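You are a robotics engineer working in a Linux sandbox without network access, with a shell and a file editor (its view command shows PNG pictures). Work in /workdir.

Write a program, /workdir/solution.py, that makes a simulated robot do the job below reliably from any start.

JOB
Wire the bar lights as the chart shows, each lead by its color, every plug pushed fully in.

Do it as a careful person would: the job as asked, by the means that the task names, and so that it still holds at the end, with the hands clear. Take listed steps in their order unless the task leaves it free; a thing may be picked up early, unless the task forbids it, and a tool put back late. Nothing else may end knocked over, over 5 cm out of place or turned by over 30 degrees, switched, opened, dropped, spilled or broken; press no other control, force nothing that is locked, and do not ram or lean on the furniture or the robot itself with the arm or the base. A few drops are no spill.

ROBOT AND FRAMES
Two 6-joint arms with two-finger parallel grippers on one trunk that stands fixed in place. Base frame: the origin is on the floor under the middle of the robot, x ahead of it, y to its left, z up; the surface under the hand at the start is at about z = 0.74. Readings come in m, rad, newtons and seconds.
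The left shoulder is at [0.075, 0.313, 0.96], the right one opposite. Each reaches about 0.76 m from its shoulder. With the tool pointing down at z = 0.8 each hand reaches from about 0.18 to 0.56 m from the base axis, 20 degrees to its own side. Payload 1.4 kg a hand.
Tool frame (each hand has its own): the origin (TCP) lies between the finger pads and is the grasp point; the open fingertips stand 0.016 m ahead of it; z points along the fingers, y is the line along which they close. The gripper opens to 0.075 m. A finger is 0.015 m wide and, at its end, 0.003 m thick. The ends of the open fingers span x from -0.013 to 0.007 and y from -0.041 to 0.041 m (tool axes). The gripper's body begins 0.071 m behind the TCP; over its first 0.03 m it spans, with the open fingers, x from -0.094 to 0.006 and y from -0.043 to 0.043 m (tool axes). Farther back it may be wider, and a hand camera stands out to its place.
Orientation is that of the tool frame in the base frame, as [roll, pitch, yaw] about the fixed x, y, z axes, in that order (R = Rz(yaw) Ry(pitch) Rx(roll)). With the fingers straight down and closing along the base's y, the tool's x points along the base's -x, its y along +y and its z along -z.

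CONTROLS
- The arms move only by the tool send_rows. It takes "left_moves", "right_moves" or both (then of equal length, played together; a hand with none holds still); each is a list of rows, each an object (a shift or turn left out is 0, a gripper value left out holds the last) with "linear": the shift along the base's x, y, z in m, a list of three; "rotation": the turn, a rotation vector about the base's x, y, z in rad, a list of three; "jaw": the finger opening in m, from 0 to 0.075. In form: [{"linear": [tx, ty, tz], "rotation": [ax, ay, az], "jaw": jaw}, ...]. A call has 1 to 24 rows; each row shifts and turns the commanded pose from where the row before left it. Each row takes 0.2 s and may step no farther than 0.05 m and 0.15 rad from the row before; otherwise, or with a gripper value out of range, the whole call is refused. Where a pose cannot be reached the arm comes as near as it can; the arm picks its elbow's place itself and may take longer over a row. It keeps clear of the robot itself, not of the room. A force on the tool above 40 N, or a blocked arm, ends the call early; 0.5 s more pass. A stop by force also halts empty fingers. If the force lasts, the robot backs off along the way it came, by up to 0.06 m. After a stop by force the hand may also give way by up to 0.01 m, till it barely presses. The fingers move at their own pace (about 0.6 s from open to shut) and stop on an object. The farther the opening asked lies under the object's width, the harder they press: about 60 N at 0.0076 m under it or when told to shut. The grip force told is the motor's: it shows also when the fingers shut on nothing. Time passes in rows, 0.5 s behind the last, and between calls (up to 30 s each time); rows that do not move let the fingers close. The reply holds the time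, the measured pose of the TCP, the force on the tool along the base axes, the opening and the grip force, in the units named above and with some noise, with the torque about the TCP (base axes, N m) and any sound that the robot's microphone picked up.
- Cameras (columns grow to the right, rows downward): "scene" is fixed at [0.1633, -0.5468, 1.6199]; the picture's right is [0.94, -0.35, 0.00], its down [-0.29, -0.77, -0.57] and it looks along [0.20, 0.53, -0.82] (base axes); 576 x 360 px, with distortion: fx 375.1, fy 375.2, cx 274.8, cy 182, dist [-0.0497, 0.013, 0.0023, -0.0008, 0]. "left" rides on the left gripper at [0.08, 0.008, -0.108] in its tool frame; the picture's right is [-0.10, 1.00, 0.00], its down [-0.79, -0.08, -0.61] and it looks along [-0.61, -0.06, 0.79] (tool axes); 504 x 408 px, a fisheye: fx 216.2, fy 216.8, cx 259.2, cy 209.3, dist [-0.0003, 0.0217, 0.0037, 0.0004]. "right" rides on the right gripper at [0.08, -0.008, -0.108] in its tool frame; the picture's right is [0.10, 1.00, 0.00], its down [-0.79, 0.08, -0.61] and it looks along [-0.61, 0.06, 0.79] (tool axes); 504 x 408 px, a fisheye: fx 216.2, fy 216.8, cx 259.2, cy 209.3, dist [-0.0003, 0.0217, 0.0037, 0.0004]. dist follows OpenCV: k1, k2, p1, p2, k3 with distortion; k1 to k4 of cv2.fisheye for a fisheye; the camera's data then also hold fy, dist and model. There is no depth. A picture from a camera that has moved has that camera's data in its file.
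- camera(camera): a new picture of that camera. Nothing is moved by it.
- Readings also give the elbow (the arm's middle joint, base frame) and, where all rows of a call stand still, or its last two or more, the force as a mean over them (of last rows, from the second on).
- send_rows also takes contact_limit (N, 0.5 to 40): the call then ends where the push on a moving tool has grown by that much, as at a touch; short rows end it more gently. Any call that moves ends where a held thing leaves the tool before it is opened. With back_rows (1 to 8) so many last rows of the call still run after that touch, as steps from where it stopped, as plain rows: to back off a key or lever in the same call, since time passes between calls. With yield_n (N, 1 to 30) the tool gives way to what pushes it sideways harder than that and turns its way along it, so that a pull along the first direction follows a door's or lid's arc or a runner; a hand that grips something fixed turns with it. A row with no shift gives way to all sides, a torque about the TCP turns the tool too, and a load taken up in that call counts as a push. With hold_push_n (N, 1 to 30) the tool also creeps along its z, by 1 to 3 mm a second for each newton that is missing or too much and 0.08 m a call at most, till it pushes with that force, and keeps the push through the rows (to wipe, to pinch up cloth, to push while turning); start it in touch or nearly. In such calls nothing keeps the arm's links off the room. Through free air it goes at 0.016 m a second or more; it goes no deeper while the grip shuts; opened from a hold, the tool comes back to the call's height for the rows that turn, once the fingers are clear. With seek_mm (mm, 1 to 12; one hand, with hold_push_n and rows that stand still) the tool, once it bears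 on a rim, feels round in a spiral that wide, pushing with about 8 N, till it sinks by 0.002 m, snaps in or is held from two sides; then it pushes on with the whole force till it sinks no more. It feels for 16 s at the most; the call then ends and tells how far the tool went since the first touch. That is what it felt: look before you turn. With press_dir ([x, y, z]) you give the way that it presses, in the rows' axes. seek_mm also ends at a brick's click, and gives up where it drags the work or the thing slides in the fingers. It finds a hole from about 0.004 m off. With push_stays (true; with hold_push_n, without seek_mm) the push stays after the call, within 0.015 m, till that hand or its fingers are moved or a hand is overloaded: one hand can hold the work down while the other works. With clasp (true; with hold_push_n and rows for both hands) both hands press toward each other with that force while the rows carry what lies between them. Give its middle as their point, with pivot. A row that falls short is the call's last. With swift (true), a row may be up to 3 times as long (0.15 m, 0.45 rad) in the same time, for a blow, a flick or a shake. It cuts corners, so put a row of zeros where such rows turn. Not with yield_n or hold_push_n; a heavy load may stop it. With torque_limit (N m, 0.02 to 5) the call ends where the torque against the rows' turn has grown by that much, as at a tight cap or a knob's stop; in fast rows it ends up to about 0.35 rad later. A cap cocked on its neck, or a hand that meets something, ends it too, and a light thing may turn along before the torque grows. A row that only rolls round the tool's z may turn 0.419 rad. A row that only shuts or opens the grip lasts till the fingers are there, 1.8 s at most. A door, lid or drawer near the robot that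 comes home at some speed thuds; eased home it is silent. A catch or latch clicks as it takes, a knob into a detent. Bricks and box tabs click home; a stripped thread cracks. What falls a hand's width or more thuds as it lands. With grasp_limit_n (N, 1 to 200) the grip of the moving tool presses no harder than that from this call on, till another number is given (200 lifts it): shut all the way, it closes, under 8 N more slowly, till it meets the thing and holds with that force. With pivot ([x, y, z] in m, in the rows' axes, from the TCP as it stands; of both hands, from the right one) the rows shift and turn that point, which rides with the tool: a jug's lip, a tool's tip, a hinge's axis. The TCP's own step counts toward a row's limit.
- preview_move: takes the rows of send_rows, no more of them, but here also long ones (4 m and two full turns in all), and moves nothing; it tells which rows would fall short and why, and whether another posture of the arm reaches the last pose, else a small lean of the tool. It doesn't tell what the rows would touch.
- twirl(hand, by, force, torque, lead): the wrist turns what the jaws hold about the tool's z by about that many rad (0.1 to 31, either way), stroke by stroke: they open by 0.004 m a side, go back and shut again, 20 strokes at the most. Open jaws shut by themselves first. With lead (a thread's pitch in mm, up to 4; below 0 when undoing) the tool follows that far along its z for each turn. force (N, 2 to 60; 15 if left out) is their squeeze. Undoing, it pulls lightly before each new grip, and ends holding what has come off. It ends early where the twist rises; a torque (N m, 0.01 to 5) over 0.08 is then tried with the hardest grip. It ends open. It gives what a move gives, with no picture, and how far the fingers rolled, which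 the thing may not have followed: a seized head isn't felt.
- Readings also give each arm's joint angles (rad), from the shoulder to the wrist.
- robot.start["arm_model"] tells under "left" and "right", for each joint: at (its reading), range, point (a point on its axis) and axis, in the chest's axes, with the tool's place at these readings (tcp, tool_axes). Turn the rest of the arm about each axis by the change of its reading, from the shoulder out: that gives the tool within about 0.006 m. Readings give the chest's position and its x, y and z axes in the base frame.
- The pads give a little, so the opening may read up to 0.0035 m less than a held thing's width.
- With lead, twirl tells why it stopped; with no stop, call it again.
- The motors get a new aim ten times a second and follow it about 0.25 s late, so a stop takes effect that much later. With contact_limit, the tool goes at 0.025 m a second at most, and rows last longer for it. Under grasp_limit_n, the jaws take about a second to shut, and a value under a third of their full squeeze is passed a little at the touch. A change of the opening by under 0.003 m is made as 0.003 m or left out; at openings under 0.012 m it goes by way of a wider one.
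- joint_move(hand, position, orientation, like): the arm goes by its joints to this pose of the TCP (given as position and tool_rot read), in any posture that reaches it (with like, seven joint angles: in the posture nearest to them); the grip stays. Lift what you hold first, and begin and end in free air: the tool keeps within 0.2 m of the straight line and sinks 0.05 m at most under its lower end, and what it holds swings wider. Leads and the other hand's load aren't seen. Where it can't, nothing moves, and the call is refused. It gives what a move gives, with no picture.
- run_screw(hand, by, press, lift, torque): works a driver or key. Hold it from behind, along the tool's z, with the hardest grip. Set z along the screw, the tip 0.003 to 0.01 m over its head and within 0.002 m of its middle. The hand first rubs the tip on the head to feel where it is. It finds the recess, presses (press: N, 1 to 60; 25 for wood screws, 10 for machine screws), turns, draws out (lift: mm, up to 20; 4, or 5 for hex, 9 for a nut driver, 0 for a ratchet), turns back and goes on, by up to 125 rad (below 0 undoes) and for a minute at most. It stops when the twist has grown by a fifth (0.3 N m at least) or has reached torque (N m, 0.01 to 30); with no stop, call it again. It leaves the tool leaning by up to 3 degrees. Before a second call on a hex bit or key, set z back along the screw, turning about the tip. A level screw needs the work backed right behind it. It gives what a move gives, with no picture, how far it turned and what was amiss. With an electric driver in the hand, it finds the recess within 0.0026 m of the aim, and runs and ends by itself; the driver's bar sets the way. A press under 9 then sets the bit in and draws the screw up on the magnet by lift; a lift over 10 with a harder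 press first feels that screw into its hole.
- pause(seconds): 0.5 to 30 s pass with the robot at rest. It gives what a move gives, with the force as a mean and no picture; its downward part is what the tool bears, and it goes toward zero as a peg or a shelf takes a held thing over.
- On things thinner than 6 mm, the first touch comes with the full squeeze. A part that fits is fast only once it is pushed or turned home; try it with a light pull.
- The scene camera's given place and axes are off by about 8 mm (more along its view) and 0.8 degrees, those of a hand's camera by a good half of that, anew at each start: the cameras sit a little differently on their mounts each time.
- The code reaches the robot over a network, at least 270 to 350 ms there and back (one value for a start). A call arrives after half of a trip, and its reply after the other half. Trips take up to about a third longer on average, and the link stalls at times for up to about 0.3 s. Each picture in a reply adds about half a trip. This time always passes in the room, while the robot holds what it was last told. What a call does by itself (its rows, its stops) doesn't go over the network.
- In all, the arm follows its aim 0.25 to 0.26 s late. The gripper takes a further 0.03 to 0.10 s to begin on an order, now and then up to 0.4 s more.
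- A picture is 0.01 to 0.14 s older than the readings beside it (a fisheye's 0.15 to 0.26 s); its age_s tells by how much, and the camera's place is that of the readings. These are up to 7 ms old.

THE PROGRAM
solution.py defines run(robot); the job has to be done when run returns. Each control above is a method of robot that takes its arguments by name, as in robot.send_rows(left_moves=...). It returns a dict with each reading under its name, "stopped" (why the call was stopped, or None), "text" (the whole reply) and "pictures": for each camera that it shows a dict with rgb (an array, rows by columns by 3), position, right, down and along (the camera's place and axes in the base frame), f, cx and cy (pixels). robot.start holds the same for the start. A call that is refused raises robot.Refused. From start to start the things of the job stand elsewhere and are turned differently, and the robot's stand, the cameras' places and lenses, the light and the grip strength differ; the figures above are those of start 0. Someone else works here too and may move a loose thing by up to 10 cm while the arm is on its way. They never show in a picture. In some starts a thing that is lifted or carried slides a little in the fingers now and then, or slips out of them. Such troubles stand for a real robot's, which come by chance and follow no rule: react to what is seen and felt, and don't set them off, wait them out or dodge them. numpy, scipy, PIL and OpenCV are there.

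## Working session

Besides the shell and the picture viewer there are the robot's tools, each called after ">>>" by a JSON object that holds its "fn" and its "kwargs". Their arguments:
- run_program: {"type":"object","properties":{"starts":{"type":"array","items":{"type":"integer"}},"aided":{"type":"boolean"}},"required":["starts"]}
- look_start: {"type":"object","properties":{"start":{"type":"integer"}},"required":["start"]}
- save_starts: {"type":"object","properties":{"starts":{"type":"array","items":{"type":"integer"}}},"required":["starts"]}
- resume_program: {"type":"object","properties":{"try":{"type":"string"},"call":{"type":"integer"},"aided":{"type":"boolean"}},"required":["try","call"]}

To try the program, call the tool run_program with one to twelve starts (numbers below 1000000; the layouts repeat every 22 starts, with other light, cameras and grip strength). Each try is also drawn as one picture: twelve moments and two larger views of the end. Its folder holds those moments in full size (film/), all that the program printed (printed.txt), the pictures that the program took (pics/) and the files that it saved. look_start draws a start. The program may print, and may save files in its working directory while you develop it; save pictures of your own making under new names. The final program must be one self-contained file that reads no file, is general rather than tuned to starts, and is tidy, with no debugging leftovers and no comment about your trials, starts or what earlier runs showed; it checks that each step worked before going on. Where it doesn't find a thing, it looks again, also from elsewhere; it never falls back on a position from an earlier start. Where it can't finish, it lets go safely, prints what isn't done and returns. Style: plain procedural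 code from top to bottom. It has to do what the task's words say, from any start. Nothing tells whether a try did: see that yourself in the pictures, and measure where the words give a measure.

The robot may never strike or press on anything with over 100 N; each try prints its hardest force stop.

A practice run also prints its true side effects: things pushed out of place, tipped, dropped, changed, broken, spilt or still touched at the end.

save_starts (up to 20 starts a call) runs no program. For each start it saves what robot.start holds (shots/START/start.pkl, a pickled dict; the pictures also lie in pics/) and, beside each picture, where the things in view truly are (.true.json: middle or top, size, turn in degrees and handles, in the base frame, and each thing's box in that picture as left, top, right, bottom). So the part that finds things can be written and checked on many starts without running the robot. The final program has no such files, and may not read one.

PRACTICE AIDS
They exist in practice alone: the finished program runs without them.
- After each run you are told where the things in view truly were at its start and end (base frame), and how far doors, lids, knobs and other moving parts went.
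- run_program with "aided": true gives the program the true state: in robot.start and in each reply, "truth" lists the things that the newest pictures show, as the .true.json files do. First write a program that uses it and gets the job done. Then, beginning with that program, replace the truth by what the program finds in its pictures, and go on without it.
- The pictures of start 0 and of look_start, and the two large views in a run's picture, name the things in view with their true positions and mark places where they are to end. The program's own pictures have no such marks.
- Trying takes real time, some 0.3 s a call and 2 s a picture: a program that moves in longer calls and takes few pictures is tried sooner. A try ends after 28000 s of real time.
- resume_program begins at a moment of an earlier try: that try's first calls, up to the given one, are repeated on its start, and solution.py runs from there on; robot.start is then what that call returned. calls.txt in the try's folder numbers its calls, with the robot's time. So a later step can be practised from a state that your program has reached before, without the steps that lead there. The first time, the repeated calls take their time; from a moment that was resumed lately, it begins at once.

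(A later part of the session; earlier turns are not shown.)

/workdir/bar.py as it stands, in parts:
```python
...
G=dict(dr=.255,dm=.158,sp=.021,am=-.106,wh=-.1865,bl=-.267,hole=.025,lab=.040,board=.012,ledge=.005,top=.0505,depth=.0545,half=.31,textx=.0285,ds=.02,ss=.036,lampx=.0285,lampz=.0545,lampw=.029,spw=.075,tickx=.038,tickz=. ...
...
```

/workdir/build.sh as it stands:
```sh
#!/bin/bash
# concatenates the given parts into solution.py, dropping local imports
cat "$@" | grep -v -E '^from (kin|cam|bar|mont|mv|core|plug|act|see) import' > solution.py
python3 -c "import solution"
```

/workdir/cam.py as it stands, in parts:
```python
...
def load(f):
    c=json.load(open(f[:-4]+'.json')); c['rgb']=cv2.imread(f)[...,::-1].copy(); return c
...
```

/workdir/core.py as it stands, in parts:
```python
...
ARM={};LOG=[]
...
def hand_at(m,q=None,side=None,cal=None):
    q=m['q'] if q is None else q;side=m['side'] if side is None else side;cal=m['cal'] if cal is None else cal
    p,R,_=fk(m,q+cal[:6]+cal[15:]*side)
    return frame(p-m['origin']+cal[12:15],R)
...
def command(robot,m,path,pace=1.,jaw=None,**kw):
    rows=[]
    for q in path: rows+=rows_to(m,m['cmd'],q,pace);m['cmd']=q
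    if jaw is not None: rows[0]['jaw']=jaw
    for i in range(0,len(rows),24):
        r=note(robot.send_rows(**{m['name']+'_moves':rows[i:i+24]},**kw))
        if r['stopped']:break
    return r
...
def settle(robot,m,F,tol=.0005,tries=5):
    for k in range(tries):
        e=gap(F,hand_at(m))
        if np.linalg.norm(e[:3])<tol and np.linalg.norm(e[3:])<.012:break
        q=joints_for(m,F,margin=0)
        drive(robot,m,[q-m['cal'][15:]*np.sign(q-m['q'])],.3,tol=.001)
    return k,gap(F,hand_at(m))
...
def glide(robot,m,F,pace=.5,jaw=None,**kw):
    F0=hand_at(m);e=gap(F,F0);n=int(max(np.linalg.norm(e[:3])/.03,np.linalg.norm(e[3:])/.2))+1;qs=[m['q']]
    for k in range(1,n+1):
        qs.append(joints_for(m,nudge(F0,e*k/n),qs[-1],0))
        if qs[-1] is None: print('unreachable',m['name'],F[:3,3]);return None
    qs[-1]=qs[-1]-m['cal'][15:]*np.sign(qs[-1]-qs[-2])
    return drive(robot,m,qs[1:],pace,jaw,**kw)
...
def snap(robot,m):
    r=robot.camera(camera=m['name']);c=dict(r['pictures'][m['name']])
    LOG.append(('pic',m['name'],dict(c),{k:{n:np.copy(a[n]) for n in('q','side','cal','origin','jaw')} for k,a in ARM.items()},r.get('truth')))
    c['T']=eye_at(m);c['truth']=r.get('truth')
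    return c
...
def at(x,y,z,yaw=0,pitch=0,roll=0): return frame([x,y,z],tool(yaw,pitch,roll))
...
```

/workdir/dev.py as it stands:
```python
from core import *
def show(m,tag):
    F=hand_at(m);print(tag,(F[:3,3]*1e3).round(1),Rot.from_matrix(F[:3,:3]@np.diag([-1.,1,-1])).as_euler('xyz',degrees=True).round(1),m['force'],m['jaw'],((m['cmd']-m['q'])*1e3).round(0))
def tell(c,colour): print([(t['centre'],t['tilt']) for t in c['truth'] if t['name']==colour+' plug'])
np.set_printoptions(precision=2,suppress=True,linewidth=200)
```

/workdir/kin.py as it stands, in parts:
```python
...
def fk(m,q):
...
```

```bash
cd /workdir; cat > t13.py <<'EOF'
import json,glob,numpy as np,pickle
LAY={}
for s in range(40):
    D=LAY.setdefault(s%22,{})
    for f in glob.glob(f'shots/{s}/pics/*.true.json'):
        for t in json.load(open(f))['things']:
            if not any(np.linalg.norm(np.array(t['centre'])-u['centre'])<.01 for u in D.get(t['name'],[])): D.setdefault(t['name'],[]).append(t)
OUT={}
for k,D in LAY.items():
    ch=D['wiring chart'][0]['centre'] if 'wiring chart' in D else None
    s=f'{k} {ch} '
    if ch is None: print(s,list(D));continue
    O=np.array([ch[0]-.279,ch[1],.74]);P=[]
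    for col in('black','yellow','green','red','blue'):
        s+=' '+col[:3]
        for t in sorted(D.get(col+' plug',[]),key=lambda t:-t['centre'][1]):
            p=np.array(t['centre']);e=min(np.array(D[col+' lead'][0]['corners']),key=lambda e:np.linalg.norm(e-p));d=p-e;a=np.arctan2(d[1],d[0]);p=p-O
            s+='(%d,%d,%d%s)'%(p[0]*1e3,p[1]*1e3,np.degrees(a),'' if p[2]<.0068 else ' z%d t%d'%(p[2]*1e3+.5,t['tilt']));P.append((col,p,a))
    OUT[k]=(O,P,D);print(s)
pickle.dump(OUT,open('layouts.pkl','wb'))
print({n:(t[0].get('size'),t[0]['centre'],t[0].get('foot_top_z')) for n,t in LAY[3].items() if 'plug' not in n and 'lead' not in n})
EOF
python3 t13.py
```

```text
0 None  ['black lead', 'black plug', 'yellow lead', 'yellow plug', 'green lead', 'green plug', 'red lead', 'red plug', 'blue lead', 'blue plug', 'brown mailer left front ear']
1 None  ['black lead', 'black plug', 'yellow lead', 'yellow plug', 'green lead', 'green plug', 'red lead', 'red plug', 'blue lead', 'blue plug', 'main breaker', 'thumb nut', 'blue breaker', 'neutral bar']
2 None  ['black lead', 'black plug', 'yellow lead', 'yellow plug', 'green lead', 'green plug', 'red lead', 'red plug', 'blue lead', 'blue plug', 'brown mailer left front ear', 'brown mailer left inner wall', 'main breaker']
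3 None  ['black lead', 'black plug', 'yellow lead', 'yellow plug', 'green lead', 'green plug', 'red lead', 'red plug', 'blue lead', 'blue plug', 'main breaker', 'thumb nut']
4 None  ['black lead', 'black plug', 'yellow lead', 'yellow plug', 'green lead', 'green plug', 'red lead', 'red plug', 'blue lead', 'blue plug', 'brown mailer left front ear']
5 None  ['black lead', 'black plug', 'yellow lead', 'yellow plug', 'green lead', 'green plug', 'red lead', 'red plug', 'blue lead', 'blue plug', 'main breaker', 'thumb nut']
6 None  ['black lead', 'black plug', 'yellow lead', 'yellow plug', 'green lead', 'green plug', 'red lead', 'red plug', 'blue lead', 'blue plug', 'brown mailer left front ear', 'main breaker', 'brown mailer left inner wall', 'brown mailer left wall top']
7 None  ['black lead', 'black plug', 'yellow lead', 'yellow plug', 'green lead', 'green plug', 'red lead', 'red plug', 'blue lead', 'blue plug', 'main breaker']
8 None  ['black lead', 'black plug', 'yellow lead', 'yellow plug', 'green lead', 'green plug', 'red lead', 'red plug', 'blue lead', 'blue plug', 'brown mailer left front ear', 'red breaker']
9 None  ['black lead', 'black plug', 'yellow lead', 'yellow plug', 'green lead', 'green plug', 'red lead', 'red plug', 'blue lead', 'blue plug', 'main breaker', 'brown mailer left front ear']
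10 None  ['black lead', 'black plug', 'yellow lead', 'yellow plug', 'green lead', 'green plug', 'red lead', 'red plug', 'blue lead', 'blue plug', 'main breaker']
11 None  ['black lead', 'black plug', 'yellow lead', 'yellow plug', 'green lead', 'green plug', 'red lead', 'red plug', 'blue lead', 'blue plug', 'main breaker', 'brown mailer left front ear']
12 None  ['black lead', 'black plug', 'yellow lead', 'yellow plug', 'green lead', 'green plug', 'red lead', 'red plug', 'blue lead', 'blue plug', 'main breaker', 'brown mailer left front ear']
13 None  ['black lead', 'black plug', 'yellow lead', 'yellow plug', 'green lead', 'green plug', 'red lead', 'red plug', 'blue lead', 'blue plug', 'brown mailer left front ear', 'brown mailer left inner wall']
14 None  ['black lead', 'black plug', 'yellow lead', 'yellow plug', 'green lead', 'green plug', 'red lead', 'red plug', 'blue lead', 'blue plug', 'red breaker', 'brown mailer left front ear']
15 None  ['black lead', 'black plug', 'yellow lead', 'yellow plug', 'green lead', 'green plug', 'red lead', 'red plug', 'blue lead', 'blue plug', 'main breaker']
16 None  ['black lead', 'black plug', 'yellow lead', 'yellow plug', 'green lead', 'green plug', 'red lead', 'red plug', 'blue lead', 'blue plug', 'brown mailer left front ear', 'main breaker']
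17 None  ['black lead', 'black plug', 'yellow lead', 'yellow plug', 'green lead', 'green plug', 'red lead', 'red plug', 'blue lead', 'blue plug', 'main breaker', 'thumb nut', 'blue breaker', 'neutral bar']
18 None  ['black lead', 'black plug', 'yellow lead', 'yellow plug', 'green lead', 'green plug', 'red lead', 'red plug', 'blue lead', 'blue plug', 'main breaker', 'thumb nut', 'blue breaker']
19 None  ['black lead', 'black plug', 'yellow lead', 'yellow plug', 'green lead', 'green plug', 'red lead', 'red plug', 'blue lead', 'blue plug', 'main breaker']
20 None  ['black lead', 'black plug', 'yellow lead', 'yellow plug', 'green lead', 'green plug', 'red lead', 'red plug', 'blue lead', 'blue plug', 'main breaker']
21 None  ['black lead', 'black plug', 'yellow lead', 'yellow plug', 'green lead', 'green plug', 'red lead', 'red plug', 'blue lead', 'blue plug', 'main breaker', 'thumb nut']
{'main breaker': ([0.05, 0.072, 0.069], [0.35, 0.47, 0.774], [0.74, 0.809]), 'thumb nut': ([0.024, 0.024, 0.033], [0.385, 0.57, 0.756], [0.74, 0.773])}
```

```bash
cd /workdir; cat > e4.py <<'EOF'
KP=np.array([80,80,80,10,10,10.])
def run(robot):
    ARM.update(pickle.load(open('/workdir/runs/008_start0/log.pkl','rb'))[1]);m=ARM['left']
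    y=G['dm']-G['ds']
    for dy,dz in ((0,0),(1.5,0),(2.5,0),(3.5,0),(-2.5,0),(-4.5,0),(0,1.5),(0,2.5),(0,3.5),(0,-1.5),(0,-2.5),(0,-3.5),(0,-5)):
        F=at(-.045,y+dy*1e-3,.0359+dz*1e-3,0,30);glide(robot,m,F,.3)
        F[0,3]=-.037;glide(robot,m,F,.3);settle(robot,m,F,.0007,2);a=hand_at(m)[:3,3]*1e3-[0,138,35.9]
        F[0,3]=-.033;glide(robot,m,F,.3);b=hand_at(m)[:3,3]*1e3-[0,138,35.9];c0=m['cmd'].copy()
        Jm=fk(m,m['q']+m['cal'][:6])[2];tau=Jm.T@np.r_[1,0,0,np.cross([.032,0,-.011],[1,0,0])]
        command(robot,m,[c0+tau*4/KP],.1);c=hand_at(m)[:3,3]*1e3-[0,138,35.9]
        command(robot,m,[c0+tau*9/KP],.2);print(dy,dz,a.round(1),b.round(1),c.round(1),(hand_at(m)[:3,3]*1e3-[0,138,35.9]).round(1),m['force'],end='');print([t['centre'] for t in snap(robot,m)['truth'] if t['name']=='yellow plug'][0])
        command(robot,m,[c0-tau*5/KP],.3)
EOF
./build.sh kin.py cam.py bar.py core.py plug.py dev.py e4.py
```

```text
(no output)
```

>>> {"fn": "resume_program", "kwargs": {"try": "008_start0", "call": 43, "aided": true}}

```text
start 0: the program ran to its end; ended at 255 s after 117 calls; force stops 0; side effects: ul yellow lead a is still touched; picture: runs/018_start0/film.png
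truly, at the start (base frame, m): black lead middle [0.344, 0.192, 0.743]; black plug middle [0.345, 0.384, 0.746], turned -31.0 degrees; black plug middle [0.343, 0.001, 0.746], turned -9.0 degrees; yellow lead middle [0.41, 0.105, 0.743]; yellow plug middle [0.4, 0.296, 0.746], turned -36.0 degrees; yellow plug middle [0.421, -0.087, 0.746], turned -55.0 degrees; green lead middle [0.568, 0.192, 0.744]; green plug middle [0.572, 0.383, 0.746], turned -104.0 degrees; green plug middle [0.592, 0.002, 0.746], turned -80.0 degrees; red lead middle [0.577, 0.119, 0.743]; red plug middle [0.581, 0.308, 0.746], turned -172.0 degrees; red plug middle [0.544, -0.069, 0.746], turned 7.0 degrees; blue lead middle [0.618, 0.089, 0.743]; blue plug middle [0.619, 0.28, 0.746], turned 13.0 degrees; blue plug middle [0.618, -0.103, 0.746], turned 11.0 degrees; brown mailer left front ear middle [0.327, -0.493, 0.741], turned to -0.0 degrees (shut 90.0, open 0.0)
truly, at the end (base frame, m): black lead middle [0.341, 0.192, 0.743]; black plug middle [0.345, 0.384, 0.746], turned 80.0 degrees; black plug middle [0.342, 0.001, 0.746], turned 116.0 degrees; yellow lead middle [0.36, 0.089, 0.745]; yellow plug middle [0.414, 0.225, 0.748], turned 167.0 degrees; yellow plug middle [0.418, -0.086, 0.746], turned 64.0 degrees; green lead middle [0.568, 0.192, 0.744]; green plug middle [0.572, 0.383, 0.746], turned -104.0 degrees; green plug middle [0.592, 0.002, 0.746], turned -80.0 degrees; red lead middle [0.577, 0.119, 0.743]; red plug middle [0.581, 0.308, 0.746], turned -172.0 degrees; red plug middle [0.544, -0.069, 0.746], turned 7.0 degrees; blue lead middle [0.618, 0.089, 0.743]; blue plug middle [0.619, 0.28, 0.746], turned 13.0 degrees; blue plug middle [0.618, -0.103, 0.746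], turned 11.0 degrees; brown mailer left front ear middle [0.327, -0.493, 0.741], turned to -0.0 degrees (shut 90.0, open 0.0)
truly, parts that move: brown mailer left front ear turns from 90 (shut) to 0 (open) degrees: -0 at the start, -0 to -0 on the way, -0 at the end
0 0 [-36.   -0.5  -0.3] [-34.3   0.1  -0.2] [-31.6   0.    0.4] [-29.1   0.3   0.2] [-10.1   0.3  -1.4][0.445, 0.218, 0.765]
1.5 0 [-35.6   0.7   0.4] [-33.9   1.4  -0.5] [-31.2   0.3   0.3] [-28.9   0.4   0.7] [-5.9 -0.9 -1.3][0.445, 0.218, 0.765]
2.5 0 [-36.1   2.3   0. ] [-34.4   2.5  -0.7] [-33.    3.5  -0.9] [-31.5   3.6  -0.2] [-6.9 -0.7 -1.7][0.442, 0.222, 0.764]
3.5 0 [-37.8   4.1  -2.4] [-34.4   2.8  -0.4] [-32.4   0.5   0.1] [-29.4   0.5   0.5] [-7.9  0.7 -2.7][0.445, 0.218, 0.765]
-2.5 0 [-37.6  -1.5  -2.2] [-33.7  -2.8   0.1] [-32.4  -1.5   0.1] [-29.4  -1.    0.2] [-7.7  1.8 -2.9][0.445, 0.218, 0.765]
-4.5 0 [-37.2  -4.3  -0.3] [-34.   -3.5   0.3] [-31.6  -1.2   0.6] [-28.7  -0.6   0.3] [-10.9   1.2  -1.7][0.445, 0.218, 0.765]
0 1.5 [-37.7   0.2  -0.2] [-34.2   1.    0.6] [-31.8   0.3   0.4] [-29.2   0.1   0.4] [-9.9  1.5 -1.3][0.445, 0.218, 0.765]
0 2.5 [-35.8  -0.6   3. ] [-33.8  -0.7   1.6] [-32.2   0.1   0.7] [-29.5   0.2   1.1] [-7.8  0.6 -1.8][0.445, 0.218, 0.766]
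0 3.5 [-37.1  -0.2   2.2] [-34.2  -0.9   2.7] [-32.1   0.8   2.7] [-30.7   0.8   2.6] [-10.7  -0.1  -1. ][0.443, 0.219, 0.767]
0 -1.5 [-37.    0.3  -2.9] [-34.   -0.7  -1.7] [-31.4  -0.9   0.5] [-29.   -0.3   0.7] [-9.1  1.2 -1.1][0.445, 0.218, 0.765]
0 -2.5 [-34.9  -0.   -2.2] [-35.6   0.2  -2.5] [-32.3  -0.3  -1.9] [-30.8  -0.3  -1.4] [-10.3   0.6   2.2][0.443, 0.218, 0.763]
0 -3.5 [-36.3  -0.   -4. ] [-33.9   0.3  -4.3] [-32.6   0.5  -4.5] [-31.5   0.5  -4.4] [-11.6   0.    0.3][0.442, 0.219, 0.76]
0 -5 [-36.1  -0.   -5.9] [-34.   -0.   -3.7] [-32.7   0.   -4.2] [-31.5   0.2  -3.9] [-7.2 -1.7 -1. ][0.442, 0.218, 0.76]
```

```bash
cd /workdir; python3 - <<'EOF'
import pickle
L=pickle.load(open('runs/006_start3/log.pkl','rb'))
seen={}
for e in L:
    if e[0]=='pic' and e[4]:
        for t in e[4]:
            if 'plug' not in t['name'] and 'lead' not in t['name']: seen[t['name'],tuple(t['centre'])]=t
for k,t in seen.items(): print({a:b for a,b in t.items() if a in('name','centre','size','yaw','tilt','foot_top_z','corners')})
m=L[0][1]['arm_model']['left'];print(m)
EOF
cat rect2.py | head -40
```

```text
{'name': 'main breaker', 'centre': [0.35, 0.47, 0.774], 'size': [0.05, 0.072, 0.069], 'yaw': -90.0, 'tilt': 0, 'foot_top_z': [0.74, 0.809]}
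{'name': 'red breaker', 'centre': [0.46, 0.38, 0.774], 'size': [0.024, 0.072, 0.069], 'yaw': -90.0, 'tilt': 0, 'foot_top_z': [0.74, 0.809]}
{'name': 'brown mailer left inner wall', 'centre': [0.403, -0.529, 0.741]}
{'name': 'brown mailer left front ear', 'centre': [0.327, -0.593, 0.741]}
{'name': 'wiring chart', 'centre': [0.744, -0.02, 0.873], 'size': [0.42, 0.192, 0.265], 'yaw': -90.0, 'tilt': 0, 'foot_top_z': [0.74, 1.005]}
{'name': 'yellow breaker', 'centre': [0.57, 0.38, 0.774], 'size': [0.024, 0.072, 0.069], 'yaw': -90.0, 'tilt': 0, 'foot_top_z': [0.74, 0.809]}
{'name': 'red breaker', 'centre': [0.57, 0.435, 0.774], 'size': [0.024, 0.072, 0.069], 'yaw': -90.0, 'tilt': 0, 'foot_top_z': [0.74, 0.809]}
{'at': [-0.55397, 0.09425, 0.0, 1.73905, 1.31301, 1.59069, -0.54891], 'range': [[-2.58309, 3.01942], [-1.53589, 2.05949], [0.0, 0.0], [0.03491, 3.05433], [-1.53589, 1.53589], [0.03491, 3.10669], [-2.05949, 2.05949]], 'point': [[0.06, 0.3, -0.0409], [0.077, 0.3105, 0.0], [0.077, 0.3105, 0.0], [0.0982, 0.3236, 0.2628], [0.3126, 0.4563, 0.2572], [0.3459, 0.4769, 0.183], [0.3118, 0.4566, 0.1479]], 'axis': [[0.0, 0.0, -1.0], [-0.5261, 0.8504, 0.0], [0.0, 0.0, 0.0], [-0.5261, 0.8504, 0.0], [-0.5261, 0.8504, 0.0], [0.8504, 0.5261, -0.0048], [0.0145, -0.0144, 0.9998]], 'slides': [False, False, False, False, False, False, False], 'tcp': [0.2659, 0.4583, 0.0176], 'tool_axes': [[-0.9999, -0.0052, 0.0145], [-0.005, 0.9999, 0.0145], [-0.0145, 0.0144, -0.9998]]}
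from cam import *; from mont import mont
import pickle
keys,Ts,P=pickle.load(open('ba0.pkl','rb'))
D='runs/005_start0/pics/'
cams=[load(D+k[0]+'.png') for k in keys]
s=10000
ims=[]
for n,i in [('dr',1),('dI',1),('dO',1),('sI',1),('sA',2),('sB',2),('sC',3),('am',3),('wh',3),('bl',4)]:
    Y,Z=np.meshgrid(P[n][1]+.019-np.arange(380)/s,.795-np.arange(620)/s)
    c,T=cams[i],Ts[i]
    im=sample(c['rgb'][...,::-1],proj(c,T,np.stack([Y*0+.465,Y,Z],-1)));im=np.uint8(255*(im/255.)**.6)
    for k in range(0,380,50): cv2.line(im,(k+40,0),(k+40,10),(0,0,255),1)
    for k in range(0,620,50): cv2.line(im,(0,k),(10,k),(0,0,255),1)
    ims.append(im)
mont(ims,5)
```

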